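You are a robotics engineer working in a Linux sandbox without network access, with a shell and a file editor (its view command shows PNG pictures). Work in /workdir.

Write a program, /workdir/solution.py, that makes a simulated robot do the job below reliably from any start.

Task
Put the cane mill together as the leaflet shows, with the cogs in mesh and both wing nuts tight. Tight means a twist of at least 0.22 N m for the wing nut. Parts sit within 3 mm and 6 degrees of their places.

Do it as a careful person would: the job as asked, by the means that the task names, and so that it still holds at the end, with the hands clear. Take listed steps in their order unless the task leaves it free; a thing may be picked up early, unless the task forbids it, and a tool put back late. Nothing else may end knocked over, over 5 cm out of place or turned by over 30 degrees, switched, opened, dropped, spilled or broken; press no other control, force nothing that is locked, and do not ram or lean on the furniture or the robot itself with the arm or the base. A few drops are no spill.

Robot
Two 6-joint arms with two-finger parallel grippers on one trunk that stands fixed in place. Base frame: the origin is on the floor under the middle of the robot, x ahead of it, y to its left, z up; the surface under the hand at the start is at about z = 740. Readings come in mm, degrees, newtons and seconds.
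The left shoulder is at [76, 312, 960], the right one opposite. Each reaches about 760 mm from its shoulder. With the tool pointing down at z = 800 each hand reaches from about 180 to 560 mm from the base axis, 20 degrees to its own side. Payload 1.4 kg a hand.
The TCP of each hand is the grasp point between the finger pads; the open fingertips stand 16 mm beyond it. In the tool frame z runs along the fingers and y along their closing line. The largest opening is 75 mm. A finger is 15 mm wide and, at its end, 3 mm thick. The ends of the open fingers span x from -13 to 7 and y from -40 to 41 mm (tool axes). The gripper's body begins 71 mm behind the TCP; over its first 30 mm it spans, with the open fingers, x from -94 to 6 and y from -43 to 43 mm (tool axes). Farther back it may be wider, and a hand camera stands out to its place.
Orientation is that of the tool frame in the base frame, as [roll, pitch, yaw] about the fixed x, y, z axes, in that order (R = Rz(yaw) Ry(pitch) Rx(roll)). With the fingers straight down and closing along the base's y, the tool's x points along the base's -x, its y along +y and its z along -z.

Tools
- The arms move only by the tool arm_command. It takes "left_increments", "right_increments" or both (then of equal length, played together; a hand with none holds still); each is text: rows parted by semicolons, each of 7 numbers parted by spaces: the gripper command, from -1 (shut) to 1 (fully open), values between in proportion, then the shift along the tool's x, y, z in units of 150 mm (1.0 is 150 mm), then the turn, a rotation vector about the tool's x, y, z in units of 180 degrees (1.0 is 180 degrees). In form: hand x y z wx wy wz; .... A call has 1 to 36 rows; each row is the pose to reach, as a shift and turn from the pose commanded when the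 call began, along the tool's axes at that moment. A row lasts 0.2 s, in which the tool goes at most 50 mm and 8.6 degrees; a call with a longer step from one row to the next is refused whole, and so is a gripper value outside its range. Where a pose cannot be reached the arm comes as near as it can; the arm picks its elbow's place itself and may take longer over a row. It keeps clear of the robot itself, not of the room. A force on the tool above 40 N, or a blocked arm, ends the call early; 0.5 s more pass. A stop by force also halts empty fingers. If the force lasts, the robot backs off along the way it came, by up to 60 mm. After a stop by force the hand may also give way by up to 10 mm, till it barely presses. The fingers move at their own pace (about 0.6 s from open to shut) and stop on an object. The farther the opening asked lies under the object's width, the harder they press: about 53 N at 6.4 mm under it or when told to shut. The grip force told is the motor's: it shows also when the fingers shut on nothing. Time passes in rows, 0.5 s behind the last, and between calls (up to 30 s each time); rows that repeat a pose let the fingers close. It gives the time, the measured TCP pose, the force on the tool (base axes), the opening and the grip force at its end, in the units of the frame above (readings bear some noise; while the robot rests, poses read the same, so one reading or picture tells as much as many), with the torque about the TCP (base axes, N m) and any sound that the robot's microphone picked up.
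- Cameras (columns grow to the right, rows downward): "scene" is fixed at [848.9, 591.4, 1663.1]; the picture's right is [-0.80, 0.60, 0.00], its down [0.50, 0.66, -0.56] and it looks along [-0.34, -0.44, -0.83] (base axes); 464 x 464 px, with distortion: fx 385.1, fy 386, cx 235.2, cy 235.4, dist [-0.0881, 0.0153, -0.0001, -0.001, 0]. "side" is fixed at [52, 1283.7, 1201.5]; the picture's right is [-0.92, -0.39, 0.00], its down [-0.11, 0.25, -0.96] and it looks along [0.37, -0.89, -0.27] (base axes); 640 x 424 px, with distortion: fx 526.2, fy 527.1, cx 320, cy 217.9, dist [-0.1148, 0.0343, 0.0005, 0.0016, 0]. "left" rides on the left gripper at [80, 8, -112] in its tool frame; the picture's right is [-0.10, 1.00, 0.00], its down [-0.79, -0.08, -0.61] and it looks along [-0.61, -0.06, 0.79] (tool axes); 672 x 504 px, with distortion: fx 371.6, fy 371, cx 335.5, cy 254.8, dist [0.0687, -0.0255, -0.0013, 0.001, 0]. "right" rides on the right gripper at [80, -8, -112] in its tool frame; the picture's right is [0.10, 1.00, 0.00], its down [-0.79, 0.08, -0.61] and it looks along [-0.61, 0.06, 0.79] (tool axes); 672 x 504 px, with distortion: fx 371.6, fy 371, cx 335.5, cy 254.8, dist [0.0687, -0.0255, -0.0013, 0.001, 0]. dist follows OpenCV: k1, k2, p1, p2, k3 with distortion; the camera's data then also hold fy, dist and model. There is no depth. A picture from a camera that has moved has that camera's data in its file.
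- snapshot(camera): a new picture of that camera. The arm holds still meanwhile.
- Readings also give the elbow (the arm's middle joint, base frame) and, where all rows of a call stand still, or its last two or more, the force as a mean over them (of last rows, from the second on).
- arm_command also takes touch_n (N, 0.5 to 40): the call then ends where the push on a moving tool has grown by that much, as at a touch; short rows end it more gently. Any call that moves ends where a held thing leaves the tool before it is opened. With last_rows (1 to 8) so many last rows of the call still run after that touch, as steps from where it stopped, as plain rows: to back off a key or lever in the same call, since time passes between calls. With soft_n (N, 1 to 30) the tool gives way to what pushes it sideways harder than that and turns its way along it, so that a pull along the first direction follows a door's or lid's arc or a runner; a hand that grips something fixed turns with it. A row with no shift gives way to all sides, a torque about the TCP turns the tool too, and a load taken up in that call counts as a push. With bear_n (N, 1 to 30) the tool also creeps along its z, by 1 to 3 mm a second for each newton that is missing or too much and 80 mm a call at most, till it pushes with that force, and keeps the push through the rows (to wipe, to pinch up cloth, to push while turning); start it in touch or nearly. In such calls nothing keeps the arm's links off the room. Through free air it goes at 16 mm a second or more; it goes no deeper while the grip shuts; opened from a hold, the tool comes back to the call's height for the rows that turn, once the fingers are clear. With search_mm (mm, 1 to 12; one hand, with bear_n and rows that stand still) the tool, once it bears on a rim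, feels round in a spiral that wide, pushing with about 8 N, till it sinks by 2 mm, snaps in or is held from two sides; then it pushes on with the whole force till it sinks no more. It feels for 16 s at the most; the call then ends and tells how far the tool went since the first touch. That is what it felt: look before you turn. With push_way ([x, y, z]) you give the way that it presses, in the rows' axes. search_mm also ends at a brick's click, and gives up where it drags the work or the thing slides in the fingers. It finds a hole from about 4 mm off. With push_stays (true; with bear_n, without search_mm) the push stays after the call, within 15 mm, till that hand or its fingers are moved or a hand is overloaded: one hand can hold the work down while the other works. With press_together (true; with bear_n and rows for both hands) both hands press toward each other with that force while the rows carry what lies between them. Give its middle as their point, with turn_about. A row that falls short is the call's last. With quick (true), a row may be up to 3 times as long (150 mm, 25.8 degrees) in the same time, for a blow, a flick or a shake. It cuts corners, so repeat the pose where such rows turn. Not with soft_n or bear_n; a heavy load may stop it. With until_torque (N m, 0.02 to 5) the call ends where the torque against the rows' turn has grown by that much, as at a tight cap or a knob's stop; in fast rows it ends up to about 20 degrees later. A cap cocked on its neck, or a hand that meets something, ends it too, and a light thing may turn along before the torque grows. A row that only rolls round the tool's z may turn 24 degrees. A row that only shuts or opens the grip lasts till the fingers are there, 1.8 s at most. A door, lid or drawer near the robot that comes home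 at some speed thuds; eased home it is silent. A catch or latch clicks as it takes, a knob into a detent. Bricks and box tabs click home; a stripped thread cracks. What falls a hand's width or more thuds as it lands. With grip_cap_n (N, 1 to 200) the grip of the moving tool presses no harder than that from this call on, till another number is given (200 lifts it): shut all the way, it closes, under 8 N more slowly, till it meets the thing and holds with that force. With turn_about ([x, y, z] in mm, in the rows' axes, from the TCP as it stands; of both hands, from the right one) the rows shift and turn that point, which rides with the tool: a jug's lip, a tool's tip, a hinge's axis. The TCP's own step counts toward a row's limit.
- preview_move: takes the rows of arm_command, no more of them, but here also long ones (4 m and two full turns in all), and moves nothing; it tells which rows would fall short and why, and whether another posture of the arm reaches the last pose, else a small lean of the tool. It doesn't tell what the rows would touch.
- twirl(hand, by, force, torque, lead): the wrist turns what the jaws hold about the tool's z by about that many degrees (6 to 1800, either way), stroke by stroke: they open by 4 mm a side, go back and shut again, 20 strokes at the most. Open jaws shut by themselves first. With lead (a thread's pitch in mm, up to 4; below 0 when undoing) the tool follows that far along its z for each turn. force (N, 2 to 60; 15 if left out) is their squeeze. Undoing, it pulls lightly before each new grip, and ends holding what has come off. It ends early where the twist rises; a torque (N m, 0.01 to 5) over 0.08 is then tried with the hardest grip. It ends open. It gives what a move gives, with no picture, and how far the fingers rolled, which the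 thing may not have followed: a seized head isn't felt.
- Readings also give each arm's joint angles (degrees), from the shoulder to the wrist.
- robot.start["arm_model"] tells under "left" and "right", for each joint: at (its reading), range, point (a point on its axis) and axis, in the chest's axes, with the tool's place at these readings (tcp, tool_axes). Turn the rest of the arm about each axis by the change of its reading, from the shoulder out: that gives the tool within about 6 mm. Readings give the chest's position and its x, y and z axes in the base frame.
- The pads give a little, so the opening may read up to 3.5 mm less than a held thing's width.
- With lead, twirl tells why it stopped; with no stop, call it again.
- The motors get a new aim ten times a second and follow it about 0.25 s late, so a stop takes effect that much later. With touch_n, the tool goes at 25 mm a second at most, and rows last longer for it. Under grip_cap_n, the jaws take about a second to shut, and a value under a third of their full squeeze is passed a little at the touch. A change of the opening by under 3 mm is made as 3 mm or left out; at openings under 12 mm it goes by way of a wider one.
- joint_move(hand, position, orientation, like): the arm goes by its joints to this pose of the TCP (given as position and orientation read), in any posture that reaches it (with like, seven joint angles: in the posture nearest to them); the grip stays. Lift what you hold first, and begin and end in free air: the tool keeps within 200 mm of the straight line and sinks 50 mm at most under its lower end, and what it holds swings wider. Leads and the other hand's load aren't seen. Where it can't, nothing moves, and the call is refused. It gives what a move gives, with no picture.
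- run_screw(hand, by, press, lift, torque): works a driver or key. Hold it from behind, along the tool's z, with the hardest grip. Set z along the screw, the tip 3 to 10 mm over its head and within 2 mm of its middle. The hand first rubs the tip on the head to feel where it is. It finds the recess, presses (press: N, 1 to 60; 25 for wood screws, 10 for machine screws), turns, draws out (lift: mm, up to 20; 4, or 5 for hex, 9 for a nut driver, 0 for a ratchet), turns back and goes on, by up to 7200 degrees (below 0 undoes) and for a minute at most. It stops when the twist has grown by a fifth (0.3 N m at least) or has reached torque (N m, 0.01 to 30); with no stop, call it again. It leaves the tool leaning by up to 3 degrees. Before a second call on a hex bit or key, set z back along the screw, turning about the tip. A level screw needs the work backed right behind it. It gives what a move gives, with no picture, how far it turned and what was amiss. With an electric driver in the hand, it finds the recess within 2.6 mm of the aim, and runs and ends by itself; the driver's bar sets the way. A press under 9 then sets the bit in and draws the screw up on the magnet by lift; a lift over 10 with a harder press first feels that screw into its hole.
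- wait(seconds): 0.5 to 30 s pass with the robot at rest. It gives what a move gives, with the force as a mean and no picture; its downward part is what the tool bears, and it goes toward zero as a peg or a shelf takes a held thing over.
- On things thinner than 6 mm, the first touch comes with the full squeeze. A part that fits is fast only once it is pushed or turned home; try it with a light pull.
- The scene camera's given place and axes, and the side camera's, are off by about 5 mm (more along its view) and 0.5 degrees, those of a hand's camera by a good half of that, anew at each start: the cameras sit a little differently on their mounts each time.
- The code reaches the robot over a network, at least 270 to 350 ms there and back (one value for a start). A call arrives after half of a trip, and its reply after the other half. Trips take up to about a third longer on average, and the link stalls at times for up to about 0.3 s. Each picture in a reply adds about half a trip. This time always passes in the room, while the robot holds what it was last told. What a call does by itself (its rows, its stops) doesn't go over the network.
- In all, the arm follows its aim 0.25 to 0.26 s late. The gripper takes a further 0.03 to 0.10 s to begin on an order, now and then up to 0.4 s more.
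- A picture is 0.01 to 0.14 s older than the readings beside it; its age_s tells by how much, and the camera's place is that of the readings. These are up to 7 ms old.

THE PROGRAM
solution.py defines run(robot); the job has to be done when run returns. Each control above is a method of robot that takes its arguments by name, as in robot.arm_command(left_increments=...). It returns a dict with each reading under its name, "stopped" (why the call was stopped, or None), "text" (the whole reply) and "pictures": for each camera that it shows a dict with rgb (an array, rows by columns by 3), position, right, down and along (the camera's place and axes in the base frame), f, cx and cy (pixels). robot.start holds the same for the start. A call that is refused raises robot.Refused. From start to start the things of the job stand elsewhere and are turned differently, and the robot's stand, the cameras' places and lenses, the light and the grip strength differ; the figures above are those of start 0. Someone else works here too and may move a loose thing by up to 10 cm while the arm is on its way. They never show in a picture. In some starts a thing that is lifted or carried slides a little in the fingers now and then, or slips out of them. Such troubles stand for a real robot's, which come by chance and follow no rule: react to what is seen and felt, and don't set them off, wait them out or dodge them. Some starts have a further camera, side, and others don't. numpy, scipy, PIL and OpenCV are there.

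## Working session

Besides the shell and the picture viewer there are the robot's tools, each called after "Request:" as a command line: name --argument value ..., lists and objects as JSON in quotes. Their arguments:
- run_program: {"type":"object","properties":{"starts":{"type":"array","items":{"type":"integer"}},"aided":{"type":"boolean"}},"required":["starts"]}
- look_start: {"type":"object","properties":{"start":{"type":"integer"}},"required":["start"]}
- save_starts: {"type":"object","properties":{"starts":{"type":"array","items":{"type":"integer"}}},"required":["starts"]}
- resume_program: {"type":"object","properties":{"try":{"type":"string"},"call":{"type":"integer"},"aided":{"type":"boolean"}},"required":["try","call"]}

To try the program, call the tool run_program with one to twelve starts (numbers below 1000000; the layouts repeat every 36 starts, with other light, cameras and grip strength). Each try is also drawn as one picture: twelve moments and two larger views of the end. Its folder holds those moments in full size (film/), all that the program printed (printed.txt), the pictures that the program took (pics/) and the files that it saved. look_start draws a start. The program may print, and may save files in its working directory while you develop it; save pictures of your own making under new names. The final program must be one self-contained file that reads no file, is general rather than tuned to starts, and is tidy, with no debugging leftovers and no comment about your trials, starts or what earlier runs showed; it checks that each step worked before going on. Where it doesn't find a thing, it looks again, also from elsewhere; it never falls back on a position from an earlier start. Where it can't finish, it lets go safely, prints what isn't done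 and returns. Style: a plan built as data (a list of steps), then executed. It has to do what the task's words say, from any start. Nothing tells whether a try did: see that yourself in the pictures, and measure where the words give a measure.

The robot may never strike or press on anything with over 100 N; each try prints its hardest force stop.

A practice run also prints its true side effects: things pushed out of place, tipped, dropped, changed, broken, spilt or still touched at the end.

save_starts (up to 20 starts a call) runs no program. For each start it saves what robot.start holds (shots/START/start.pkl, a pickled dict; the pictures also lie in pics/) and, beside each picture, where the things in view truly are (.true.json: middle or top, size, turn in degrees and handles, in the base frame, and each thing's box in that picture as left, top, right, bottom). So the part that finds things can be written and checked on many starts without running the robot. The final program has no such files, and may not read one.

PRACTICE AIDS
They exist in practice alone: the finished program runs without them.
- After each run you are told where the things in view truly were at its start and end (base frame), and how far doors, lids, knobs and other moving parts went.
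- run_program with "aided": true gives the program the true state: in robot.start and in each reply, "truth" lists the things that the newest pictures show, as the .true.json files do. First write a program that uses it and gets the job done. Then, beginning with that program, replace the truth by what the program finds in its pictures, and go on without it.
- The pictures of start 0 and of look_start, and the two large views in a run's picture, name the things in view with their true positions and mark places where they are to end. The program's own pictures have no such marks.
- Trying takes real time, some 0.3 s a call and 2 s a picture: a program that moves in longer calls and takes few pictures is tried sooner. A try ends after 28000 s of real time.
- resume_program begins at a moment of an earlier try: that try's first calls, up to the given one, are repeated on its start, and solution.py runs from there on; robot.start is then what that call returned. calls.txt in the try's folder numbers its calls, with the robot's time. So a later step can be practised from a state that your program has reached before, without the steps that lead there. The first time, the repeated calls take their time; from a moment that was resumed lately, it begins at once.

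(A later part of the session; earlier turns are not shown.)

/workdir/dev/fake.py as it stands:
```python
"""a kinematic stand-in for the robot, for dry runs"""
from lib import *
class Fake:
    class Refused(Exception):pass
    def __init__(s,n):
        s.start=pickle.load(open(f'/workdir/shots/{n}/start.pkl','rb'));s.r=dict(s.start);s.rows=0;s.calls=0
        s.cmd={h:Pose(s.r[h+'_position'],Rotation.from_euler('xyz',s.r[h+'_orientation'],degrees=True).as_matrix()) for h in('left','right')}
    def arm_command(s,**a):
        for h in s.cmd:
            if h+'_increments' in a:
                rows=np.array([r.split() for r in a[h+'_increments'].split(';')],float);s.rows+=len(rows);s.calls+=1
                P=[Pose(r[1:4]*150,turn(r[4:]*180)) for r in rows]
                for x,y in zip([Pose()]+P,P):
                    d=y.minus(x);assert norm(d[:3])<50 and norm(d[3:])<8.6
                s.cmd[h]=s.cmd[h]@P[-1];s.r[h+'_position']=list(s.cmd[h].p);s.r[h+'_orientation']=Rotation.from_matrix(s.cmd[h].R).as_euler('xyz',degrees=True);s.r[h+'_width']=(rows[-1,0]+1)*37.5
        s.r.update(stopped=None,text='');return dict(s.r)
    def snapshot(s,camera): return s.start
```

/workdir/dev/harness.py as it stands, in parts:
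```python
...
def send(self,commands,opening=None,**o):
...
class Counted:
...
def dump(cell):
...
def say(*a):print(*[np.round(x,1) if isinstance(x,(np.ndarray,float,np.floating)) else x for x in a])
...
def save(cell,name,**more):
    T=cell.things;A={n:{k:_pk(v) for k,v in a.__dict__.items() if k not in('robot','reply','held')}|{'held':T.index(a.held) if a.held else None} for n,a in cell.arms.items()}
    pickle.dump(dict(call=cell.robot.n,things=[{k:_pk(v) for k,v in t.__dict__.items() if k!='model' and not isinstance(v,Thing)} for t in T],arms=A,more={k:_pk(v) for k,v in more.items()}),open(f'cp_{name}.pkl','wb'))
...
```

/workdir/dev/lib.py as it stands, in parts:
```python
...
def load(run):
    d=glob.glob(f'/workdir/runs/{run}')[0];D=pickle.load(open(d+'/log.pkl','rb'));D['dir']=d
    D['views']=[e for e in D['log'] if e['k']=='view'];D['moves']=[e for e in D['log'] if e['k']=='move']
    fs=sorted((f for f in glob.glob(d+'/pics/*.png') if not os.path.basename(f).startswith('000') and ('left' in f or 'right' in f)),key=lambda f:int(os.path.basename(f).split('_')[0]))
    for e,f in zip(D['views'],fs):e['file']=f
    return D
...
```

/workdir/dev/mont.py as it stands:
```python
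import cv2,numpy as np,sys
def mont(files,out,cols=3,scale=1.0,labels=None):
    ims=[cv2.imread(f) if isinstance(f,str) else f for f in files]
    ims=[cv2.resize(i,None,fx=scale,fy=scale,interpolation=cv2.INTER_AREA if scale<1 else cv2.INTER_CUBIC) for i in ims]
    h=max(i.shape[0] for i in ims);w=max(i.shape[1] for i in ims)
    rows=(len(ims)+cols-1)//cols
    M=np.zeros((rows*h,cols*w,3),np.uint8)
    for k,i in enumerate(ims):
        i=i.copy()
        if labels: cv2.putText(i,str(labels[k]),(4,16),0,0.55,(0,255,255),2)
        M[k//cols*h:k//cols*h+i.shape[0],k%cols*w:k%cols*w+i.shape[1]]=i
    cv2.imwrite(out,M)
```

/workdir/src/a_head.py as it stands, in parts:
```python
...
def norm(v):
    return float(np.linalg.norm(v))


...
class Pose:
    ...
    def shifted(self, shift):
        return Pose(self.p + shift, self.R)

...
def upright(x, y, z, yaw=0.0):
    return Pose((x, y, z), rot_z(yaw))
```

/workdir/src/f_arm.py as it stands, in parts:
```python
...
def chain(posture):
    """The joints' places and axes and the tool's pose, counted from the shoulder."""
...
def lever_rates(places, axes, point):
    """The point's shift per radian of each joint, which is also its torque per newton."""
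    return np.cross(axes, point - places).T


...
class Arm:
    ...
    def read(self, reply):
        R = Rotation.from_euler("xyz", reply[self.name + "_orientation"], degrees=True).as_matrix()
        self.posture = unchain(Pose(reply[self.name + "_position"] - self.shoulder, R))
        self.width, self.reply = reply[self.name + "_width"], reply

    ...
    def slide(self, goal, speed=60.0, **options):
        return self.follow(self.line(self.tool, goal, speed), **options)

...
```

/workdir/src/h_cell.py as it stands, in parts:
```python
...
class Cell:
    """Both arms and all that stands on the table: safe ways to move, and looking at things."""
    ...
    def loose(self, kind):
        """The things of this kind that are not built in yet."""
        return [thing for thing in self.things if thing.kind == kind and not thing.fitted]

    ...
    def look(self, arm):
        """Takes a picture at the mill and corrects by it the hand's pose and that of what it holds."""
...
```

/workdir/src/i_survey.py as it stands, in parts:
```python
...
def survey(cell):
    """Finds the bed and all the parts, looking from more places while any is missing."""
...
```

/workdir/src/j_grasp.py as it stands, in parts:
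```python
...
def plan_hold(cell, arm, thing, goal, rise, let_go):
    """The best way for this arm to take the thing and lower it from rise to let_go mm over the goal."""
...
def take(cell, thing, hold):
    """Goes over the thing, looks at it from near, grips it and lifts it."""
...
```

```bash
cd /workdir; python - <<'EOF'
import pickle,numpy as np
np.set_printoptions(suppress=True,linewidth=200,precision=2)
D=pickle.load(open('runs/012_start4/id.pkl','rb'))
print(type(D),len(D)); 
for d in D[:70]: print(*[np.round(x,2) if isinstance(x,np.ndarray) else x for x in (d.values() if isinstance(d,dict) else d)])
EOF
tail -5 runs/015_start4/calls.txt | cut -c1-300; ls runs/015_start4
```

```text
<class 'list'> 99
start [-19.26  25.85  71.18  45.75   1.21   0.07] [-19.07  24.89  72.21  46.31   0.59   0.67] 5.3
wait [-19.26  25.85  71.18  45.75   1.21   0.07] [-19.09  24.93  72.13  46.35   0.58   0.65] 7.3
wait [-19.26  25.85  71.18  45.75   1.21   0.07] [-19.09  24.88  72.22  46.21   0.69   0.65] 10.2
wait [-19.26  25.85  71.18  45.75   1.21   0.07] [-19.14  24.98  72.03  46.29   0.65   0.61] 14.1
stair [-19.14  26.15  71.48  45.51   1.42   0.28] [-19.08  25.01  72.24  45.76   0.73   0.58] 15.2
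stair [-19.02  26.45  71.78  45.27   1.63   0.49] [-19.05  25.29  72.08  45.54   0.85   0.6 ] 16.4
stair [-18.9   26.75  72.08  45.03   1.84   0.7 ] [-18.89  25.38  72.22  45.11   1.09   0.65] 17.8
stair [-18.78  27.05  72.38  44.79   2.05   0.91] [-18.87  25.63  72.32  45.07   1.5    0.66] 18.9
stair [-18.66  27.35  72.68  44.55   2.26   1.12] [-18.83  26.02  72.56  44.74   1.52   0.7 ] 20.0
stair [-18.54  27.65  72.98  44.31   2.47   1.33] [-18.85  26.19  72.65  44.67   1.5    0.68] 21.1
stair [-18.42  27.95  73.28  44.07   2.68   1.54] [-18.77  26.5   72.74  44.79   2.03   1.  ] 22.2
stair [-18.3   28.25  73.58  43.83   2.89   1.75] [-18.66  26.74  73.24  44.45   2.22   1.01] 23.4
stair [-18.18  28.55  73.88  43.59   3.1    1.96] [-18.39  27.11  73.53  44.12   2.84   1.48] 24.5
stair [-18.06  28.85  74.18  43.35   3.31   2.17] [-18.43  27.2   73.97  43.88   2.73   1.61] 25.7
stair [-18.18  28.55  73.88  43.59   3.1    1.96] [-18.43  27.2   74.15  43.61   2.73   1.61] 26.8
stair [-18.3   28.25  73.58  43.83   2.89   1.75] [-18.4   27.3   74.12  43.64   2.75   1.64] 27.9
stair [-18.42  27.95  73.28  44.07   2.68   1.54] [-18.39  27.27  74.17  43.62   2.75   1.65] 29.0
stair [-18.54  27.65  72.98  44.31   2.47   1.33] [-18.42  27.36  73.81  43.8    2.74   1.62] 30.1
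stair [-18.66  27.35  72.68  44.55   2.26   1.12] [-18.51  27.33  73.19  44.34   2.69   1.55] 31.4
stair [-18.78  27.05  72.38  44.79   2.05   0.91] [-18.58  27.25  73.21  44.49   2.7    1.57] 32.5
stair [-18.9   26.75  72.08  45.03   1.84   0.7 ] [-18.67  27.26  72.98  44.61   2.63   1.17] 33.8
stair [-19.02  26.45  71.78  45.27   1.63   0.49] [-18.72  27.2   72.76  44.78   2.45   1.21] 34.9
stair [-19.14  26.15  71.48  45.51   1.42   0.28] [-18.79  27.31  72.29  45.02   1.94   0.91] 36.0
stair [-19.26  25.85  71.18  45.75   1.21   0.07] [-18.89  27.16  72.11  45.26   1.68   0.82] 37.1
stair [-19.38  25.55  70.88  45.99   1.    -0.14] [-18.92  27.1   72.01  45.31   1.65   0.64] 38.2
stair [-19.5   25.25  70.58  46.23   0.79  -0.35] [-19.29  26.98  71.21  45.72   1.24   0.33] 39.5
stair [-19.62  24.95  70.28  46.47   0.58  -0.56] [-19.31  26.78  71.    46.02   1.15   0.07] 40.6
stair [-19.74  24.65  69.98  46.71   0.37  -0.77] [-19.44  26.32  70.73  46.35   0.88  -0.03] 41.8
stair [-19.86  24.35  69.68  46.95   0.16  -0.98] [-19.44  26.1   70.12  46.68   0.85  -0.19] 43.0
stair [-19.98  24.05  69.38  47.19  -0.05  -1.19] [-19.64  25.73  69.95  46.82   0.35  -0.59] 44.1
stair [-20.1   23.75  69.08  47.43  -0.26  -1.4 ] [-19.63  25.55  69.91  46.94   0.41  -0.5 ] 45.3
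stair [-20.22  23.45  68.78  47.67  -0.47  -1.61] [-19.64  24.99  69.66  47.14   0.38  -0.66] 46.4
stair [-20.34  23.15  68.48  47.91  -0.68  -1.82] [-19.99  24.69  69.66  47.35  -0.33  -1.17] 47.8
stair [-20.46  22.85  68.18  48.15  -0.89  -2.03] [-20.13  24.29  69.17  47.63  -0.25  -1.43] 48.9
stair [-20.34  23.15  68.48  47.91  -0.68  -1.82] [-20.15  24.21  69.27  47.52  -0.26  -1.44] 50.1
stair [-20.22  23.45  68.78  47.67  -0.47  -1.61] [-20.13  24.22  69.28  47.5   -0.25  -1.42] 51.2
stair [-20.1   23.75  69.08  47.43  -0.26  -1.4 ] [-20.07  24.22  69.27  47.5   -0.28  -1.46] 52.3
stair [-19.98  24.05  69.38  47.19  -0.05  -1.19] [-20.1   24.22  69.33  47.45  -0.23  -1.4 ] 53.4
stair [-19.86  24.35  69.68  46.95   0.16  -0.98] [-19.88  24.25  69.3   47.54  -0.06  -1.31] 54.5
stair [-19.74  24.65  69.98  46.71   0.37  -0.77] [-19.89  24.24  69.5   47.15  -0.06  -1.31] 55.7
stair [-19.62  24.95  70.28  46.47   0.58  -0.56] [-19.87  24.22  69.9   46.97  -0.05  -1.3 ] 56.7
stair [-19.5   25.25  70.58  46.23   0.79  -0.35] [-19.85  24.29  69.86  46.94  -0.05  -1.05] 57.9
stair [-19.38  25.55  70.88  45.99   1.    -0.14] [-19.81  24.86  69.9   46.83   0.31  -0.87] 59.0
stair [-19.26  25.85  71.18  45.75   1.21   0.07] [-19.65  24.89  70.35  46.54   0.57  -0.67] 60.1
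jump1 [-19.26  28.85  71.18  45.75   1.21   0.07] [-19.53  28.44  70.77  46.08   0.63  -0.68] 61.3
rest [-19.26  28.85  71.18  45.75   1.21   0.07] [-19.51  28.43  70.81  46.06   0.64  -0.67] 62.4
jump1 [-19.26  22.85  71.18  45.75   1.21   0.07] [-19.48  24.14  70.71  45.94   0.71  -0.6 ] 63.7
rest [-19.26  22.85  71.18  45.75   1.21   0.07] [-19.47  24.17  70.59  46.03   0.71  -0.6 ] 64.9
jump1 [-19.26  28.85  71.18  45.75   1.21   0.07] [-19.52  28.15  71.19  45.75   0.63  -0.67] 66.3
rest [-19.26  28.85  71.18  45.75   1.21   0.07] [-19.51  28.17  71.24  45.58   0.64  -0.66] 67.4
back [-19.26  25.85  71.18  45.75   1.21   0.07] [-19.46  28.07  71.05  45.77   0.76  -0.62] 68.5
jump2 [-19.26  25.85  74.18  45.75   1.21   0.07] [-19.57  27.31  73.44  45.74   0.67  -0.64] 69.6
rest [-19.26  25.85  74.18  45.75   1.21   0.07] [-19.59  27.27  73.5   45.72   0.66  -0.66] 70.7
jump2 [-19.26  25.85  68.18  45.75   1.21   0.07] [-19.52  27.06  68.69  45.93   0.69  -0.65] 71.8
rest [-19.26  25.85  68.18  45.75   1.21   0.07] [-19.5   27.04  68.66  45.89   0.7   -0.63] 72.9
jump2 [-19.26  25.85  74.18  45.75   1.21   0.07] [-19.65  26.78  73.81  45.6    0.68  -0.62] 74.0
rest [-19.26  25.85  74.18  45.75   1.21   0.07] [-19.69  26.8   73.84  45.65   0.66  -0.66] 75.1
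back [-19.26  25.85  71.18  45.75   1.21   0.07] [-19.72  26.86  71.96  45.77   0.62  -0.67] 76.3
jump3 [-19.26  25.85  71.18  48.75   1.21   0.07] [-19.61  26.82  71.98  47.49   0.65  -0.68] 77.4
rest [-19.26  25.85  71.18  48.75   1.21   0.07] [-19.58  26.71  72.15  47.83   0.67  -0.65] 78.5
jump3 [-19.26  25.85  71.18  42.75   1.21   0.07] [-19.44  26.77  71.98  44.24   0.75  -0.59] 79.5
rest [-19.26  25.85  71.18  42.75   1.21   0.07] [-19.44  26.79  71.9   43.09   0.74  -0.58] 80.6
jump3 [-19.26  25.85  71.18  48.75   1.21   0.07] [-19.42  26.81  71.95  47.03   0.8   -0.59] 81.8
rest [-19.26  25.85  71.18  48.75   1.21   0.07] [-19.43  26.82  71.84  47.83   0.7   -0.61] 82.9
back [-19.26  25.85  71.18  45.75   1.21   0.07] [-19.5   26.81  71.84  46.64   0.7   -0.57] 84.0
ramp2 [-18.06  28.85  74.18  43.35   3.31   2.17] [-18.55  27.84  73.95  43.86   2.33   1.36] 85.4
rest [-18.06  28.85  74.18  43.35   3.31   2.17] [-18.55  27.83  74.07  43.46   2.6    1.44] 86.5
ramp2 [-20.46  22.85  68.18  48.15  -0.89  -2.03] [-19.96  23.97  68.6   47.02   0.28  -0.96] 87.8
rest [-20.46  22.85  68.18  48.15  -0.89  -2.03] [-20.    23.8   68.32  47.77  -0.09  -1.3 ] 88.9
ramp2 [-18.06  28.85  74.18  43.35   3.31   2.17] [-18.45  29.22  72.15  45.19   2.42   1.54] 90.4
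100 220.8 s arm_command
101 222.9 s arm_command
102 225.0 s arm_command
103 226.7 s arm_command
104 228.2 s arm_command
calls.txt
film
film.png
log.pkl
pics
printed.txt
solution.py
```

```bash
cd /workdir; cat dev/t3.py | head -60; cat runs/013_start4/solution.py; python - <<'EOF'
exec(open('/workdir/dev/lib.py').read())
# does the force reading equal K (sent - q)?
for run in ('015_start4','013_start24'):
    D=load(run);R=[]
    for e in D['moves']:
        pl,ax,tool=chain(e['q']);J=lever_rates(pl,ax,tool.p)/1000
        tau=-(np.array(e['force'])@J+ax@np.array(e['moment']))
        R.append(np.r_[e['sent']-e['q'],tau/STIFFNESS])
    R=np.array(R)
    for j in range(6):
        p=np.polyfit(R[:,j],R[:,6+j],1);print(run,j,p,'res',np.std(R[:,6+j]-np.polyval(p,R[:,j])).round(2),'range',R[:,j].std().round(2))
EOF
```

```text
from fake import *
import time
GO=[('strainer',upright(*RECESS,-8),8,3),*[('bush',upright(x,0,-12),12,4) for x in HOLES],*[('post',upright(x,0,0),114,0) for x in RODS],
 ('side roller',upright(-52,0,-9,15),16,0),('drive roller',upright(0,0,-9),16,0),('side roller',upright(52,0,-9,15),16,0),('guide',upright(26,-44,0),10,0),('beam',upright(0,0,82),56,0),
 *[('bush',upright(x,0,88),50 if x==0 else 17,4) for x in HOLES],('crank',upright(0,0,121),17,0),('grip',upright(118,0,133),31,0)]
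for s in map(int,sys.argv[1:]):
    c=Cell(Fake(s));c.bed=Thing('bed',upright(520,40,774,-90));c.things=[c.bed]+truth(s);o=[];t0=time.time()
    for k,g,rise,lg in GO:
        t=min(c.loose(k),key=lambda t:t.pose.p[0]);arm=c.arms['left' if t.pose.p[1]>0 else 'right']
        h=plan_hold(c,arm,t,c.bed.pose@g,rise,lg)
        if h:
            z=(t.pose@h.tool).R;y=(h.goal@h.tool).R;hd=lambda R:np.degrees(np.arctan2(-R[0,1],R[1,1]))
            o.append('%s p%.0f %.0f>%.0f c%.0f'%(k[:3],np.degrees(np.arcsin(-z[2,0])),hd(z),hd(y),h.cost))
        else:o.append(k[:3]+' NONE')
        t.pose=h.goal if h else c.bed.pose@g;t.fitted=True
    print(s,round(time.time()-t0),' | '.join(o))
exec(open('/workdir/dev/lib.py').read());exec(open('/workdir/dev/harness.py').read())
def run(robot):
    cell=Cell(Counted(robot))
    try:
        survey(cell);arm=cell.arms['left'];eye=cell.arms['right'];B=cell.bed.pose;save(cell,'survey')
        t=min(cell.loose('bush'),key=lambda t:t.pose.p[0]);goal=B@upright(0,0,-12)
        h=plan_hold(cell,arm,t,goal,12,4);take(cell,t,h)
        aim=lambda z,d=(0,0):h.goal.shifted(B.R@vec(*d,z))@arm.grasp.inv()
        at=lambda:B.R.T@((arm.tool@arm.grasp).p-goal.p)
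        cell.go(arm,aim(40),rest=2);cell.look(arm)
        arm.slide(aim(20),rest=2);cell.look(arm);save(cell,'over',goal=h.goal);say('call',cell.robot.n)
        for n,d in ((3,(0,0)),(3,(2,0)),(3,(0,-2)),(8,(-2,0)),(8,(0,2))):
            arm.slide(aim(20,d),20);arm.slide(aim(12,d),10,learn=False);a=at();t0=arm.reply['t']
            arm.send([arm.sent]*2,bear_n=n,search_mm=5,push_way=list(-arm.tool.R[2]));say(n,a,at(),arm.reply['t']-t0,'lead',arm.sent-arm.posture,LOG[-1]['text'])
            arm.send([arm.sent]*2);say('   then',at())
            arm.slide(arm.tool.shifted(UP*(22-at()[2])),20,learn=False);g=arm.grasp;cell.look(arm);say('   up',at(),arm.grasp.minus(g))
    finally: dump(cell)
015_start4 0 [ 0.23 -0.  ] res 0.14 range 0.2
015_start4 1 [0.34 0.41] res 0.96 range 1.93
015_start4 2 [0.77 0.34] res 0.55 range 0.89
015_start4 3 [-0.11  0.5 ] res 4.68 range 1.06
015_start4 4 [ 0.34 -0.05] res 0.41 range 0.4
015_start4 5 [ 0.3  -0.02] res 0.2 range 0.49
013_start24 0 [0.15 0.  ] res 0.08 range 0.31
013_start24 1 [-0.09 -0.05] res 0.25 range 1.05
013_start24 2 [ 0.61 -0.07] res 0.24 range 0.74
013_start24 3 [ 0.48 -0.29] res 3.12 range 0.63
013_start24 4 [0.08 0.04] res 0.34 range 0.53
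013_start24 5 [ 0.57 -0.01] res 0.28 range 0.47
```

```bash
cd /workdir; cat > dev/x1.py <<'EOF'
def extra(r): return [l for l in r['text'].split('\n') if not l.startswith(('left_','right_','chest','t:','left joints','right joints'))]
def rates(arm,point):
    pl,ax,tool=chain(arm.posture+arm.errors[:6]);return np.radians(lever_rates(pl,ax,tool(point)))
def step(arm,delta,rows=3,rest=2,learn=True,**o):
    """moves only the joints with a delta"""
    delta=np.array(delta,float);mv=delta!=0;ways=np.sign(delta);q0=arm.posture
    hold=arm.sent if not o.pop('relax',False) else 0.5*(arm.sent+q0+arm.bias)
    end=np.where(mv,q0+delta+arm.bias+ways*arm.band,hold)
    start=np.where(mv,q0+arm.bias+ways*arm.band*0.8,hold)
    s=arm.send(list(np.linspace(start,end,rows))+[end]*rest,**o)
    arm.ways=np.where(mv,ways,arm.ways)
    if learn and not s:
        sur=(arm.sent-arm.posture-arm.bias-arm.ways*arm.band)*mv
        sur=np.where(np.abs(arm.posture-q0)<0.05,ways*np.maximum(ways*sur,0),sur)
        arm.bias=arm.bias+0.4*sur;arm.band=np.clip(arm.band+0.3*sur*arm.ways,0.4*FRICTION,1.6*FRICTION)
    return s
def arc_miss(arm,point,goal):
    J=rates(arm,point);d=np.linalg.solve(J[:,[1,3,4]],goal-arm.tool(point));return d,J[:,[3,4]]*d[1:]
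def align(arm,point,goal,tol=0.4,tries=5):
    out=[]
    for k in range(tries+1):
        d,m=arc_miss(arm,point,goal);J2=rates(arm,point)[:,1];lat=m-np.outer(J2,m[2]/J2[2]);sz=np.linalg.norm(lat,axis=0);out.append(round(norm(lat.sum(1)),1))
        if out[-1]<tol or k==tries:break
        step(arm,[0,0,0,d[1]*(sz[0]>0.6*tol),d[2]*(sz[1]>0.6*tol),0],rows=2,rest=3,relax=k==0)
    return out,d[0]
EOF
cat > solution.py <<'EOF'
exec(open('/workdir/dev/lib.py').read());exec(open('/workdir/dev/harness.py').read());exec(open('/workdir/dev/x1.py').read())
def run(robot):
    cell=Cell(Counted(robot))
    try:
        survey(cell);arm=cell.arms['left'];B=cell.bed.pose;save(cell,'survey')
        t=min(cell.loose('bush'),key=lambda t:t.pose.p[0]);goal=B@upright(0,0,-12)
        h=plan_hold(cell,arm,t,goal,12,4);take(cell,t,h)
        aim=lambda z,d=(0,0):h.goal.shifted(B.R@vec(*d,z))@arm.grasp.inv()
        at=lambda:B.R.T@((arm.tool@arm.grasp).p-goal.p)
        cell.go(arm,aim(40),rest=2);cell.look(arm)
        arm.slide(aim(20),rest=2);cell.look(arm);save(cell,'over',goal=h.goal);say('call',cell.robot.n,'tool z',arm.tool.R[:,2])
        for n,d in enumerate(((0,0),(0,0),(2,0),(0,2),(-2,-2),(3,-3))):
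            arm.slide(aim(22,d),20,rest=2);cell.look(arm)
            out,d2=align(arm,arm.grasp.p,goal.p+B.R@vec(*d,12));a0=at()
            step(arm,[0,d2+0.3,0,0,0,0],rows=6,rest=1,learn=False);a=at();cell.look(arm);a1=at();t0=arm.reply['t']
            arm.send([arm.sent]*2,bear_n=4,search_mm=5,push_way=list(-arm.tool.R[2]));e=extra(arm.reply);a2=at();dt=arm.reply['t']-t0
            s=arm.send([arm.sent+(0,x,0,0,0,0) for x in (0.5,1,1.5,2,2.5)],touch_n=1.0);a3=at();e2=extra(arm.reply) if n==0 else ''
            cell.look(arm)
            say(d,out,'touch',a,a1,'search',a2,dt,e,'resync',a3,at(),e2)
            arm.slide(arm.tool.shifted(UP*(22-at()[2])),20,learn=False);say('      up',at())
    finally: dump(cell)
EOF
```

```text
(no output)
```

Request:
run_program --starts '[4,7,13,30,33]'

```text
start 4: the program ran to its end; ended at 335 s after 126 calls; force stops 0; side effects: yd mill bush4 is still touched; picture: runs/016_start4/film.png
truly, at the start (base frame, mm): brass bush middle [409.0, 351.0, 749.0], turned -99.0 degrees; brass bush middle [527.0, 360.0, 749.0], turned -101.0 degrees; brass bush middle [621.0, 356.0, 749.0], turned -74.0 degrees; brass bush middle [402.0, 412.0, 749.0], turned -64.0 degrees; brass bush middle [457.0, 397.0, 749.0], turned -107.0 degrees; brass bush middle [560.0, 429.0, 749.0], turned -62.0 degrees; long drive roller middle [549.0, 258.0, 819.0], turned -75.0 degrees; side roller middle [464.0, 235.0, 803.0], turned -75.0 degrees; side roller middle [634.0, 280.0, 803.0], turned -75.0 degrees; mill post middle [474.0, 482.0, 781.0], turned -95.0 degrees; mill post middle [570.0, 497.0, 781.0], turned -116.0 degrees; green top beam middle [531.0, -147.0, 749.0], turned 3.0 degrees; cane guide middle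 [702.0, -256.0, 771.0], turned -67.0 degrees; juice strainer middle [578.0, -287.0, 752.0], turned -64.0 degrees; red crank middle [550.0, -217.0, 761.0], turned 1.0 degrees; crank grip middle [428.0, -364.0, 763.0], turned -104.0 degrees
truly, at the end (base frame, mm): brass bush middle [409.0, 351.0, 749.0], turned -99.0 degrees; brass bush middle [527.0, 360.0, 749.0], turned -101.0 degrees; brass bush middle [621.0, 356.0, 749.0], turned -74.0 degrees; brass bush middle [524.0, 35.0, 785.0], turned -113.0 degrees; brass bush middle [457.0, 397.0, 749.0], turned -107.0 degrees; brass bush middle [560.0, 429.0, 749.0], turned -62.0 degrees; long drive roller middle [549.0, 258.0, 819.0], turned -75.0 degrees; side roller middle [464.0, 235.0, 803.0], turned -75.0 degrees; side roller middle [634.0, 280.0, 803.0], turned -75.0 degrees; mill post middle [474.0, 482.0, 781.0], turned -95.0 degrees; mill post middle [570.0, 497.0, 781.0], turned -116.0 degrees; green top beam middle [531.0, -147.0, 749.0], turned 3.0 degrees; cane guide middle [702.0, -256.0, 771.0], turned -67.0 degrees; juice strainer middle [578.0, -287.0, 752.0], turned -64.0 degrees; red crank middle [550.0, -217.0, 761.0], turned 1.0 degrees; crank grip middle [428.0, -364.0, 763.0], turned -104.0 degrees
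1 -2.   9.6] [-0.9 -0.9  9. ] 
      up [ 0.5  1.4 15.5]
!! left hand out of reach, approached as far as the arm can row 2 (row 2: the arm can't take that pose from this posture; short by 0.0 mm and 0.0 degrees)
stopped stopped in row 3 (left hand): the force on the tool changed by as much as was asked; the commanded pose now lies on the row's line, as far along as the tool got
(0, 2) [9.4, 0.9, 0.4, 1.3, 1.1, 0.6] touch [-0.5  2.1 11.6] [ 0.4  2.  13.1] search [-0.1  1.4  9.1] 19.4 ["left hand out of reach, approached as far as the arm can: row 2 (row 2: the arm can't take that pose from this posture; short by 0.0 mm and 0.0 degrees)", 'the left tool went since the first touch: [-1.3, 2.6, 0.7]'] resync [ 0.5  4.3 14.1] [-1.   3.8 11.7] 
!! left hand out of reach, approached as far as the arm can row 1 (row 1: the arm can't take that pose from this posture; short by 11.0 mm and 1.0 degrees)
      up [ 9.9 21.2 44.4]
!! left hand out of reach, approached as far as the arm can row 1 (row 1: the arm can't take that pose from this posture; short by 12.0 mm and 0.0 degrees)
!! left hand out of reach, approached as far as the arm can row 1 (row 1: the arm can't take that pose from this posture; short by 10.0 mm and 5.0 degrees)
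!! left hand out of reach, approached as far as the arm can row 3 (row 3: the arm can't take that pose from this posture; short by 5.0 mm and 1.0 degrees)
stopped stopped in row 2 (left hand): it sank and bears again, or is held from two sides; the commanded pose is now the measured one
stopped stopped in row 2 (left hand): the force on the tool changed by as much as was asked; the commanded pose now lies on the row's line, as far along as the tool got
(-2, -2) [14.7, 17.2, 11.8, 11.5, 2.6, 6.2] touch [-0.7  3.6 11.8] [-0.3  3.   9.5] search [ 1.8  5.  -0.4] 5.5 ['the left tool went since the first touch: [6.2, -5.0, -9.2]', 'stopped in row 2 (left hand): it sank and bears again, or is held from two sides; the commanded pose is now the measured one'] resync [4.7 9.5 6.1] [4.9 9.4 1.7] 
      up [-5.9 -7.7 28.7]
stopped stopped in row 3 (left hand): the force on the tool changed by as much as was asked; the commanded pose now lies on the row's line, as far along as the tool got
(3, -3) [61.4, 10.3, 5.7, 4.3, 1.1, 0.8] touch [ 5.5  1.7 30.9] [ 4.6 -0.6 36.5] search [10.6  8.4 14. ] 21.4 ['the left tool went since the first touch: [-0.8, 1.9, -0.2]'] resync [ 8.6  9.6 14.9] [ 8.1 10.7 15.3] 
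      up [ 4.1  4.7 14.9]
real 733 cpu 38 MB 322

start 7: the program crashed; ended at 126 s after 47 calls; force stops 0; side effects: none; picture: runs/016_start7/film.png
truly, at the start (base frame, mm): brass bush middle [480.0, 359.0, 749.0], turned -98.0 degrees; brass bush middle [555.0, 370.0, 749.0], turned -102.0 degrees; brass bush middle [677.0, 340.0, 749.0], turned -60.0 degrees; brass bush middle [428.0, 438.0, 749.0], turned -88.0 degrees; brass bush middle [500.0, 437.0, 749.0], turned -91.0 degrees; brass bush middle [615.0, 402.0, 749.0], turned -94.0 degrees; long drive roller middle [507.0, 278.0, 819.0], turned -97.0 degrees; side roller middle [420.0, 289.0, 803.0], turned -97.0 degrees; side roller middle [594.0, 266.0, 803.0], turned -97.0 degrees; mill post middle [432.0, 386.0, 781.0], turned -94.0 degrees; mill post middle [585.0, 483.0, 781.0], turned -58.0 degrees; green top beam middle [504.0, -149.0, 749.0], turned -4.0 degrees; cane guide middle [676.0, -289.0, 771.0], turned -124.0 degrees; juice strainer middle [439.0, -371.0, 752.0], turned -91.0 degrees; red crank middle [521.0, -231.0, 761.0], turned 16.0 degrees; crank grip middle [517.0, -402.0, 763.0], turned -65.0 degrees
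truly, at the end (base frame, mm): brass bush middle [480.0, 359.0, 749.0], turned -98.0 degrees; brass bush middle [555.0, 370.0, 749.0], turned -102.0 degrees; brass bush middle [677.0, 340.0, 749.0], turned -60.0 degrees; brass bush middle [453.0, 444.0, 749.0], turned -38.0 degrees; brass bush middle [500.0, 437.0, 749.0], turned -91.0 degrees; brass bush middle [615.0, 402.0, 749.0], turned -94.0 degrees; long drive roller middle [507.0, 278.0, 819.0], turned -97.0 degrees; side roller middle [420.0, 289.0, 803.0], turned -97.0 degrees; side roller middle [594.0, 266.0, 803.0], turned -97.0 degrees; mill post middle [432.0, 386.0, 781.0], turned -93.0 degrees; mill post middle [585.0, 483.0, 781.0], turned -58.0 degrees; green top beam middle [504.0, -149.0, 749.0], turned -4.0 degrees; cane guide middle [676.0, -289.0, 771.0], turned -124.0 degrees; juice strainer middle [439.0, -371.0, 752.0], turned -91.0 degrees; red crank middle [521.0, -231.0, 761.0], turned 16.0 degrees; crank grip middle [517.0, -402.0, 763.0], turned -65.0 degrees
real 252 cpu 37 MB 317
Traceback (most recent call last):
  File "solution.py", line 7, in run
    h=plan_hold(cell,arm,t,goal,12,4);take(cell,t,h)
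                                      ~~~~^^^^^^^^^^
  File "/workdir/src/j_grasp.py", line 106, in take
    raise Trouble(f"the fingers missed the {thing.kind}")
<run_path>.Trouble: the fingers missed the bush

start 13: the program ran to its end; ended at 366 s after 125 calls; force stops 0; side effects: yd mill bush1 is still touched; picture: runs/016_start13/film.png
truly, at the start (base frame, mm): brass bush middle [376.0, 385.0, 749.0], turned -125.0 degrees; brass bush middle [565.0, 346.0, 749.0], turned -100.0 degrees; brass bush middle [658.0, 354.0, 749.0], turned -71.0 degrees; brass bush middle [435.0, 347.0, 749.0], turned -55.0 degrees; brass bush middle [470.0, 431.0, 749.0], turned -102.0 degrees; brass bush middle [504.0, 346.0, 749.0], turned -99.0 degrees; long drive roller middle [515.0, 240.0, 819.0], turned -112.0 degrees; side roller middle [434.0, 273.0, 803.0], turned -112.0 degrees; side roller middle [597.0, 207.0, 803.0], turned -112.0 degrees; mill post middle [401.0, 459.0, 781.0], turned -99.0 degrees; mill post middle [562.0, 465.0, 781.0], turned -93.0 degrees; green top beam middle [533.0, -151.0, 749.0], turned -5.0 degrees; cane guide middle [648.0, -287.0, 771.0], turned -109.0 degrees; juice strainer middle [509.0, -333.0, 752.0], turned -79.0 degrees; red crank middle [469.0, -262.0, 761.0], turned 6.0 degrees; crank grip middle [662.0, -395.0, 763.0], turned -69.0 degrees
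truly, at the end (base frame, mm): brass bush middle [519.0, 37.0, 800.0], turned -153.0 degrees; brass bush middle [565.0, 346.0, 749.0], turned -100.0 degrees; brass bush middle [658.0, 354.0, 749.0], turned -71.0 degrees; brass bush middle [435.0, 347.0, 749.0], turned -55.0 degrees; brass bush middle [470.0, 431.0, 749.0], turned -102.0 degrees; brass bush middle [504.0, 346.0, 749.0], turned -99.0 degrees; long drive roller middle [515.0, 240.0, 819.0], turned -112.0 degrees; side roller middle [434.0, 273.0, 803.0], turned -112.0 degrees; side roller middle [597.0, 207.0, 803.0], turned -112.0 degrees; mill post middle [401.0, 459.0, 781.0], turned -99.0 degrees; mill post middle [562.0, 465.0, 781.0], turned -93.0 degrees; green top beam middle [533.0, -151.0, 749.0], turned -5.0 degrees; cane guide middle [648.0, -287.0, 771.0], turned -109.0 degrees; juice strainer middle [509.0, -333.0, 752.0], turned -79.0 degrees; red crank middle [469.0, -262.0, 761.0], turned 6.0 degrees; crank grip middle [662.0, -395.0, 763.0], turned -69.0 degrees
the row's line, as far along as the tool got
(0, 0) [4.8, 0.3] touch [ 0.5 -0.3 11. ] [ 0.4  0.  12.6] search [ 1.4 -0.2  3.1] 19.1 ['the left tool went since the first touch: [-0.5, -0.4, 0.5]'] resync [0.3 1.  3.7] [0.2 1.  3.1] ["stopped in row 3 (left hand): the force on the tool changed by as much as was asked; the commanded pose now lies on the row's line, as far along as the tool got"]
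      up [ 3.5  6.1 43.4]
stopped stopped in row 2 (left hand): the force on the tool changed by as much as was asked; the commanded pose now lies on the row's line, as far along as the tool got
(0, 0) [3.4, 10.1, 2.0, 1.7, 1.6, 2.3] touch [ 3.3  4.2 25.1] [ 2.6  4.5 25. ] search [ 8.9  9.7 12.5] 19.4 ['the left tool went since the first touch: [-1.5, -4.3, 0.1]'] resync [10.6  9.9 13.3] [11.7  9.6 12.9] 
      up [16.9 19.4 67.1]
stopped stopped in row 3 (left hand): the force on the tool changed by as much as was asked; the commanded pose now lies on the row's line, as far along as the tool got
(2, 0) [6.3, 15.5, 12.7, 1.5, 1.5, 1.5] touch [ 5.7  5.7 37.5] [ 5.5  6.3 37.3] search [ 6.   6.3 12.5] 20.4 ['the left tool went since the first touch: [-4.7, 2.6, -0.3]'] resync [ 6.   6.9 13.6] [ 5.5  6.8 12.7] 
      up [ 1.8 -1.4 40.5]
stopped stopped in row 3 (left hand): the force on the tool changed by as much as was asked; the commanded pose now lies on the row's line, as far along as the tool got
(0, 2) [26.0, 16.2, 11.5, 2.6, 2.5, 0.8] touch [ 1.5  6.9 36.2] [ 1.4  7.2 36.7] search [-0.8  7.4 12.3] 20.7 ['the left tool went since the first touch: [-6.5, 5.1, -0.8]'] resync [ 0.5  7.3 13.3] [ 0.5  7.6 12.8] 
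      up [-4.  -1.  36.7]
stopped stopped in row 3 (left hand): the force on the tool changed by as much as was asked; the commanded pose now lies on the row's line, as far along as the tool got
(-2, -2) [37.8, 19.5, 13.4, 3.6, 0.7, 0.6] touch [ 0.1  2.6 38.9] [-0.1  2.6 39.3] search [ 0.5  5.3 11.8] 20.8 ['the left tool went since the first touch: [-3.0, 2.3, -0.8]'] resync [ 2.7  4.9 12.6] [ 2.6  5.3 11.9] 
      up [-2.6 -3.2 29.1]
stopped stopped in row 2 (left hand): the force on the tool changed by as much as was asked; the commanded pose now lies on the row's line, as far along as the tool got
(3, -3) [59.8, 16.9, 12.7, 4.0, 1.6, 1.2] touch [ 5.5 -1.  37.1] [ 4.8 -1.4 37.1] search [ 4.1  1.2 13.2] 20.3 ['the left tool went since the first touch: [-4.8, 3.7, -1.1]'] resync [ 4.3  2.6 14.1] [ 5.4  3.  13.5] 
      up [ 4.9  2.3 30.6]
real 780 cpu 40 MB 331

start 30: the program ran to its end; ended at 359 s after 125 calls; force stops 0; side effects: yd mill bush4 is still touched; picture: runs/016_start30/film.png
truly, at the start (base frame, mm): brass bush middle [497.0, 352.0, 749.0], turned -57.0 degrees; brass bush middle [578.0, 307.0, 749.0], turned -99.0 degrees; brass bush middle [552.0, 374.0, 749.0], turned -78.0 degrees; brass bush middle [410.0, 443.0, 749.0], turned -125.0 degrees; brass bush middle [625.0, 331.0, 749.0], turned -92.0 degrees; brass bush middle [673.0, 424.0, 749.0], turned -52.0 degrees; long drive roller middle [488.0, 235.0, 819.0], turned -90.0 degrees; side roller middle [400.0, 235.0, 803.0], turned -90.0 degrees; side roller middle [576.0, 235.0, 803.0], turned -90.0 degrees; mill post middle [524.0, 496.0, 781.0], turned -115.0 degrees; mill post middle [576.0, 426.0, 781.0], turned -90.0 degrees; green top beam middle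 [557.0, -154.0, 749.0], turned -7.0 degrees; cane guide middle [718.0, -244.0, 771.0], turned -80.0 degrees; juice strainer middle [498.0, -367.0, 752.0], turned -62.0 degrees; red crank middle [565.0, -266.0, 761.0], turned 1.0 degrees; crank grip middle [683.0, -368.0, 763.0], turned -57.0 degrees
truly, at the end (base frame, mm): brass bush middle [497.0, 352.0, 749.0], turned -57.0 degrees; brass bush middle [578.0, 307.0, 749.0], turned -99.0 degrees; brass bush middle [552.0, 374.0, 749.0], turned -78.0 degrees; brass bush middle [422.0, 60.0, 773.0], turned -150.0 degrees; brass bush middle [625.0, 331.0, 749.0], turned -92.0 degrees; brass bush middle [673.0, 424.0, 749.0], turned -52.0 degrees; long drive roller middle [488.0, 235.0, 819.0], turned -90.0 degrees; side roller middle [400.0, 235.0, 803.0], turned -90.0 degrees; side roller middle [576.0, 235.0, 803.0], turned -90.0 degrees; mill post middle [524.0, 496.0, 781.0], turned -115.0 degrees; mill post middle [576.0, 426.0, 781.0], turned -90.0 degrees; green top beam middle [557.0, -154.0, 749.0], turned -7.0 degrees; cane guide middle [718.0, -244.0, 771.0], turned -80.0 degrees; juice strainer middle [498.0, -367.0, 752.0], turned -62.0 degrees; red crank middle [565.0, -266.0, 761.0], turned 1.0 degrees; crank grip middle [683.0, -368.0, 763.0], turned -57.0 degrees
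6 15.8 14.8] 
      up [ 5.5 12.5 27. ]
stopped stopped in row 2 (left hand): it sank and bears again, or is held from two sides; the commanded pose is now the measured one
stopped stopped in row 3 (left hand): the force on the tool changed by as much as was asked; the commanded pose now lies on the row's line, as far along as the tool got
(-2, -2) [32.2, 10.1, 12.9, 2.3, 2.2, 1.9] touch [-0.3  1.9 38.5] [ 0.4  2.2 39.5] search [0.6 2.8 8.4] 21.5 ['the left tool went since the first touch: [-6.8, 3.8, -5.7]', 'stopped in row 2 (left hand): it sank and bears again, or is held from two sides; the commanded pose is now the measured one'] resync [0.9 2.7 8.5] [1.6 2.2 7.8] 
      up [-4.1 -7.9 11.8]
!! left hand out of reach, approached as far as the arm can row 4 (row 4: joint 4 at its end (1 is at the shoulder); short by 31.0 mm and 8.0 degrees)
!! left hand out of reach, approached as far as the arm can row 1 (row 1: joint 4 at its end (1 is at the shoulder); short by 15.0 mm and 5.0 degrees)
!! left hand out of reach, approached as far as the arm can row 1 (row 1: joint 4 at its end (1 is at the shoulder); short by 9.0 mm and 3.0 degrees)
!! left hand out of reach, approached as far as the arm can row 1 (row 1: joint 4 at its end (1 is at the shoulder); short by 10.0 mm and 3.0 degrees)
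!! left hand out of reach, approached as far as the arm can row 1 (row 1: joint 4 at its end (1 is at the shoulder); short by 18.0 mm and 5.0 degrees)
!! left hand out of reach, approached as far as the arm can row 1 (row 1: joint 4 at its end (1 is at the shoulder); short by 26.0 mm and 7.0 degrees)
!! left hand out of reach, approached as far as the arm can row 1 (row 1: joint 4 at its end (1 is at the shoulder); short by 11.0 mm and 0.0 degrees)
stopped stopped in row 2 (left hand): it sank and bears again, or is held from two sides; the commanded pose is now the measured one
stopped stopped in row 3 (left hand): the force on the tool changed by as much as was asked; the commanded pose now lies on the row's line, as far along as the tool got
(3, -3) [82.2, 92.3, 106.0, 120.6, 133.8, 137.8] touch [ -59.8 -113.7   38.4] [ -59.2 -114.    36.2] search [ -63.4 -120.8  -10.1] 17.2 ['the left tool went since the first touch: [-15.4, 10.7, -12.3]', 'stopped in row 2 (left hand): it sank and bears again, or is held from two sides; the commanded pose is now the measured one'] resync [ -63.7 -121.   -10.2] [ -63.3 -120.7   -9.1] 
      up [-20.7 -95.9   1.3]
real 716 cpu 37 MB 302

start 33: the program ran to its end; ended at 359 s after 124 calls; force stops 0; side effects: yd mill bush4 is still touched; picture: runs/016_start33/film.png
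truly, at the start (base frame, mm): brass bush middle [381.0, 360.0, 749.0], turned -115.0 degrees; brass bush middle [478.0, 365.0, 749.0], turned -66.0 degrees; brass bush middle [629.0, 372.0, 749.0], turned -102.0 degrees; brass bush middle [351.0, 434.0, 749.0], turned -58.0 degrees; brass bush middle [436.0, 442.0, 749.0], turned -121.0 degrees; brass bush middle [679.0, 414.0, 749.0], turned -90.0 degrees; long drive roller middle [485.0, 250.0, 819.0], turned -106.0 degrees; side roller middle [400.0, 274.0, 803.0], turned -106.0 degrees; side roller middle [570.0, 226.0, 803.0], turned -106.0 degrees; mill post middle [516.0, 527.0, 781.0], turned -119.0 degrees; mill post middle [509.0, 435.0, 781.0], turned -80.0 degrees; green top beam middle [513.0, -162.0, 749.0], turned -3.0 degrees; cane guide middle [618.0, -322.0, 771.0], turned -116.0 degrees; juice strainer middle [533.0, -335.0, 752.0], turned -121.0 degrees; red crank middle [558.0, -237.0, 761.0], turned -15.0 degrees; crank grip middle [474.0, -313.0, 763.0], turned -95.0 degrees
truly, at the end (base frame, mm): brass bush middle [381.0, 360.0, 749.0], turned -115.0 degrees; brass bush middle [478.0, 365.0, 749.0], turned -66.0 degrees; brass bush middle [629.0, 372.0, 749.0], turned -102.0 degrees; brass bush middle [510.0, 19.0, 813.0], turned -105.0 degrees; brass bush middle [436.0, 442.0, 749.0], turned -121.0 degrees; brass bush middle [679.0, 414.0, 749.0], turned -90.0 degrees; long drive roller middle [485.0, 250.0, 819.0], turned -106.0 degrees; side roller middle [400.0, 274.0, 803.0], turned -106.0 degrees; side roller middle [570.0, 226.0, 803.0], turned -106.0 degrees; mill post middle [516.0, 527.0, 781.0], turned -119.0 degrees; mill post middle [509.0, 435.0, 781.0], turned -80.0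 degrees; green top beam middle [513.0, -162.0, 749.0], turned -3.0 degrees; cane guide middle [618.0, -322.0, 771.0], turned -116.0 degrees; juice strainer middle [533.0, -335.0, 752.0], turned -121.0 degrees; red crank middle [558.0, -237.0, 761.0], turned -15.0 degrees; crank grip middle [474.0, -313.0, 763.0], turned -95.0 degrees
hand): the force on the tool changed by as much as was asked; the commanded pose now lies on the row's line, as far along as the tool got"]
      up [ 4.2  7.8 44.4]
stopped stopped in row 2 (left hand): it sank and bears again, or is held from two sides; the commanded pose is now the measured one
stopped stopped in row 3 (left hand): the force on the tool changed by as much as was asked; the commanded pose now lies on the row's line, as far along as the tool got
(0, 0) [1.1, 0.6, 0.4, 1.3, 11.0, 6.3] touch [-1.8 -4.1 12. ] [-2.  -4.2 12.2] search [-2.7  0.8  4.1] 15.8 ['the left tool went since the first touch: [3.5, -0.6, -8.4]', 'stopped in row 2 (left hand): it sank and bears again, or is held from two sides; the commanded pose is now the measured one'] resync [-2.7  0.6  4.8] [-1.1 -0.8  4.5] 
      up [ 5.8 11.5 36.8]
stopped stopped in row 2 (left hand): the force on the tool changed by as much as was asked; the commanded pose now lies on the row's line, as far along as the tool got
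(2, 0) [5.1, 1.8, 2.0, 2.1, 2.3, 1.0] touch [ 3.5  2.4 17.2] [ 4.2  2.6 18.6] search [ 5.4  3.8 13.2] 18.9 ['the left tool went since the first touch: [-1.9, -2.5, -0.1]'] resync [ 6.5  4.2 13.6] [ 7.5  3.3 13. ] 
      up [16.7 17.8 76.3]
stopped stopped in row 3 (left hand): the force on the tool changed by as much as was asked; the commanded pose now lies on the row's line, as far along as the tool got
(0, 2) [4.5, 5.0, 7.0, 8.3, 5.9, 3.0] touch [ 5.2  8.3 40.5] [ 4.7  8.3 40.9] search [10.9 12.3 14.6] 20.9 ['the left tool went since the first touch: [-0.7, -4.1, 0.0]'] resync [12.1 12.8 15.2] [12.  13.3 14.5] 
      up [13.1 13.9 45.3]
stopped stopped in row 3 (left hand): the force on the tool changed by as much as was asked; the commanded pose now lies on the row's line, as far along as the tool got
(-2, -2) [12.4, 18.5, 15.6, 4.7, 3.6, 3.4] touch [ 1.2  2.3 32.7] [ 0.3  2.6 32.9] search [ 6.9  5.7 13. ] 20.2 ['the left tool went since the first touch: [0.9, -1.5, 0.1]'] resync [ 5.1  7.5 13.7] [ 3.4  8.9 13.4] 
      up [-0.6 -2.4 32.4]
stopped stopped in row 2 (left hand): the force on the tool changed by as much as was asked; the commanded pose now lies on the row's line, as far along as the tool got
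(3, -3) [38.9, 12.9, 8.2, 3.3, 0.7, 0.5] touch [ 4.7 -0.5 27. ] [ 3.2  0.1 27. ] search [22.5 -0.6 13.8] 18.0 ['the left tool went since the first touch: [-1.3, -16.7, 0.2]'] resync [21.8  0.7 14.8] [21.   1.5 14.7] 
      up [20.9 -6.6 43.4]
real 815 cpu 38 MB 317
```

```bash
cd /workdir; for s in 4 13 30 33; do grep -E '^\(|  up' runs/016_start$s/printed.txt | sed -e 's/the left tool went since the first touch/went/; s/stopped in row . (left hand): it sank[^]]*/SANK/; s/\["stopped in row.*//; s/"left hand out of reach[^"]*"/OOR/' | head -6| cut -c1-230; echo; done; grep call runs/016_start*/printed.txt; cat runs/016_start7/calls.txt | tail -8
```

```text
(0, 0) [3.7, 0.2] touch [-0.5 -1.1  8.5] [-0.5 -0.8 10.2] search [ 0.5 -0.9  4. ] 19.2 ['went: [-0.6, 0.2, 0.5]'] resync [-0.9 -0.   4.7] [-0.4  0.3  4.2] 
      up [ 4.6  7.9 52.3]
(0, 0) [2.0, 2.4, 1.7, 6.7, 4.8, 0.2] touch [ 1.7  3.  29.1] [ 1.5  3.2 28.6] search [-1.7  0.1  5.3] 15.4 ['went: [-5.7, 4.0, -8.0]', 'SANK] resync [-1.2  0.2  9.7] [-0.9 -0.7  9.2] 
      up [-0.5  0.6 45.5]
(2, 0) [14.2, 8.1, 5.3, 7.1, 6.8, 0.8] touch [ 1.8  0.  11.8] [ 1.9 -0.5 13. ] search [-0.5 -2.5  5. ] 10.6 ['went: [-1.1, 3.2, -9.3]', 'SANK] resync [-0.1 -2.   9.6] [-0.9 -0.9  9. ] 
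      up [ 0.5  1.4 15.5]

(0, 0) [4.8, 0.3] touch [ 0.5 -0.3 11. ] [ 0.4  0.  12.6] search [ 1.4 -0.2  3.1] 19.1 ['went: [-0.5, -0.4, 0.5]'] resync [0.3 1.  3.7] [0.2 1.  3.1] 
      up [ 3.5  6.1 43.4]
(0, 0) [3.4, 10.1, 2.0, 1.7, 1.6, 2.3] touch [ 3.3  4.2 25.1] [ 2.6  4.5 25. ] search [ 8.9  9.7 12.5] 19.4 ['went: [-1.5, -4.3, 0.1]'] resync [10.6  9.9 13.3] [11.7  9.6 12.9] 
      up [16.9 19.4 67.1]
(2, 0) [6.3, 15.5, 12.7, 1.5, 1.5, 1.5] touch [ 5.7  5.7 37.5] [ 5.5  6.3 37.3] search [ 6.   6.3 12.5] 20.4 ['went: [-4.7, 2.6, -0.3]'] resync [ 6.   6.9 13.6] [ 5.5  6.8 12.7] 
      up [ 1.8 -1.4 40.5]

(0, 0) [3.9, 0.9, 0.4, 0.4, 2.2, 1.8] touch [-1.6 -0.4 11.3] [-1.  -0.2 13.2] search [-1.3 -1.   3.1] 19.3 ['went: [-0.7, -0.3, -0.1]'] resync [-1.3 -0.2  3.7] [-0.5 -0.   3. ] 
      up [ 6.5 11.5 57.3]
(0, 0) [0.5, 1.0, 16.3, 9.9, 1.8, 0.7] touch [ 1.3  1.7 27.1] [ 0.9  1.6 27.1] search [-1.6 -0.7  6.9] 19.7 ['went: [-6.5, 3.2, -5.8]'] resync [-1.   0.2  5.3] [ 0.1 -0.1  4.3] 
      up [ 1.2 -1.4 49.3]
(2, 0) [20.0, 14.4, 9.3, 2.2, 3.5, 1.9] touch [ 4.4  3.7 29.6] [ 4.   4.5 29.5] search [ 3.8 15.2 13. ] 20.3 ['went: [2.8, 1.9, -0.4]'] resync [ 5.7 15.  14.5] [ 7.5 14.2 13.9] 
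      up [ 6.8 13.1 42.3]

(0, 0) [5.2, 0.5, 1.9, 1.4, 1.3, 1.6] touch [ 1.2  0.8 10.8] [ 1.1  1.4 12.1] search [-2.5  0.6  4.4] 15.5 ['went: [-2.8, 2.1, -8.2]', 'SANK] resync [-1.4  1.   8.7] [-0.5 -0.9  8.5] 
      up [ 4.2  7.8 44.4]
(0, 0) [1.1, 0.6, 0.4, 1.3, 11.0, 6.3] touch [-1.8 -4.1 12. ] [-2.  -4.2 12.2] search [-2.7  0.8  4.1] 15.8 ['went: [3.5, -0.6, -8.4]', 'SANK] resync [-2.7  0.6  4.8] [-1.1 -0.8  4.5] 
      up [ 5.8 11.5 36.8]
(2, 0) [5.1, 1.8, 2.0, 2.1, 2.3, 1.0] touch [ 3.5  2.4 17.2] [ 4.2  2.6 18.6] search [ 5.4  3.8 13.2] 18.9 ['went: [-1.9, -2.5, -0.1]'] resync [ 6.5  4.2 13.6] [ 7.5  3.3 13. ] 
      up [16.7 17.8 76.3]

runs/016_start13/printed.txt:call 51 tool z [ 0.2 -0.1 -1. ]
runs/016_start30/printed.txt:call 47 tool z [ 0.3 -0.1 -0.9]
runs/016_start33/printed.txt:call 46 tool z [ 0.3 -0.2 -0.9]
runs/016_start4/printed.txt:call 52 tool z [ 0.2 -0.1 -1. ]
runs/016_start7/printed.txt:Traceback (most recent call last):
40 114.0 s snapshot
41 115.9 s arm_command
42 117.8 s arm_command
43 119.3 s arm_command
44 120.9 s arm_command
45 122.5 s arm_command
46 124.0 s arm_command
47 126.0 s arm_command
```

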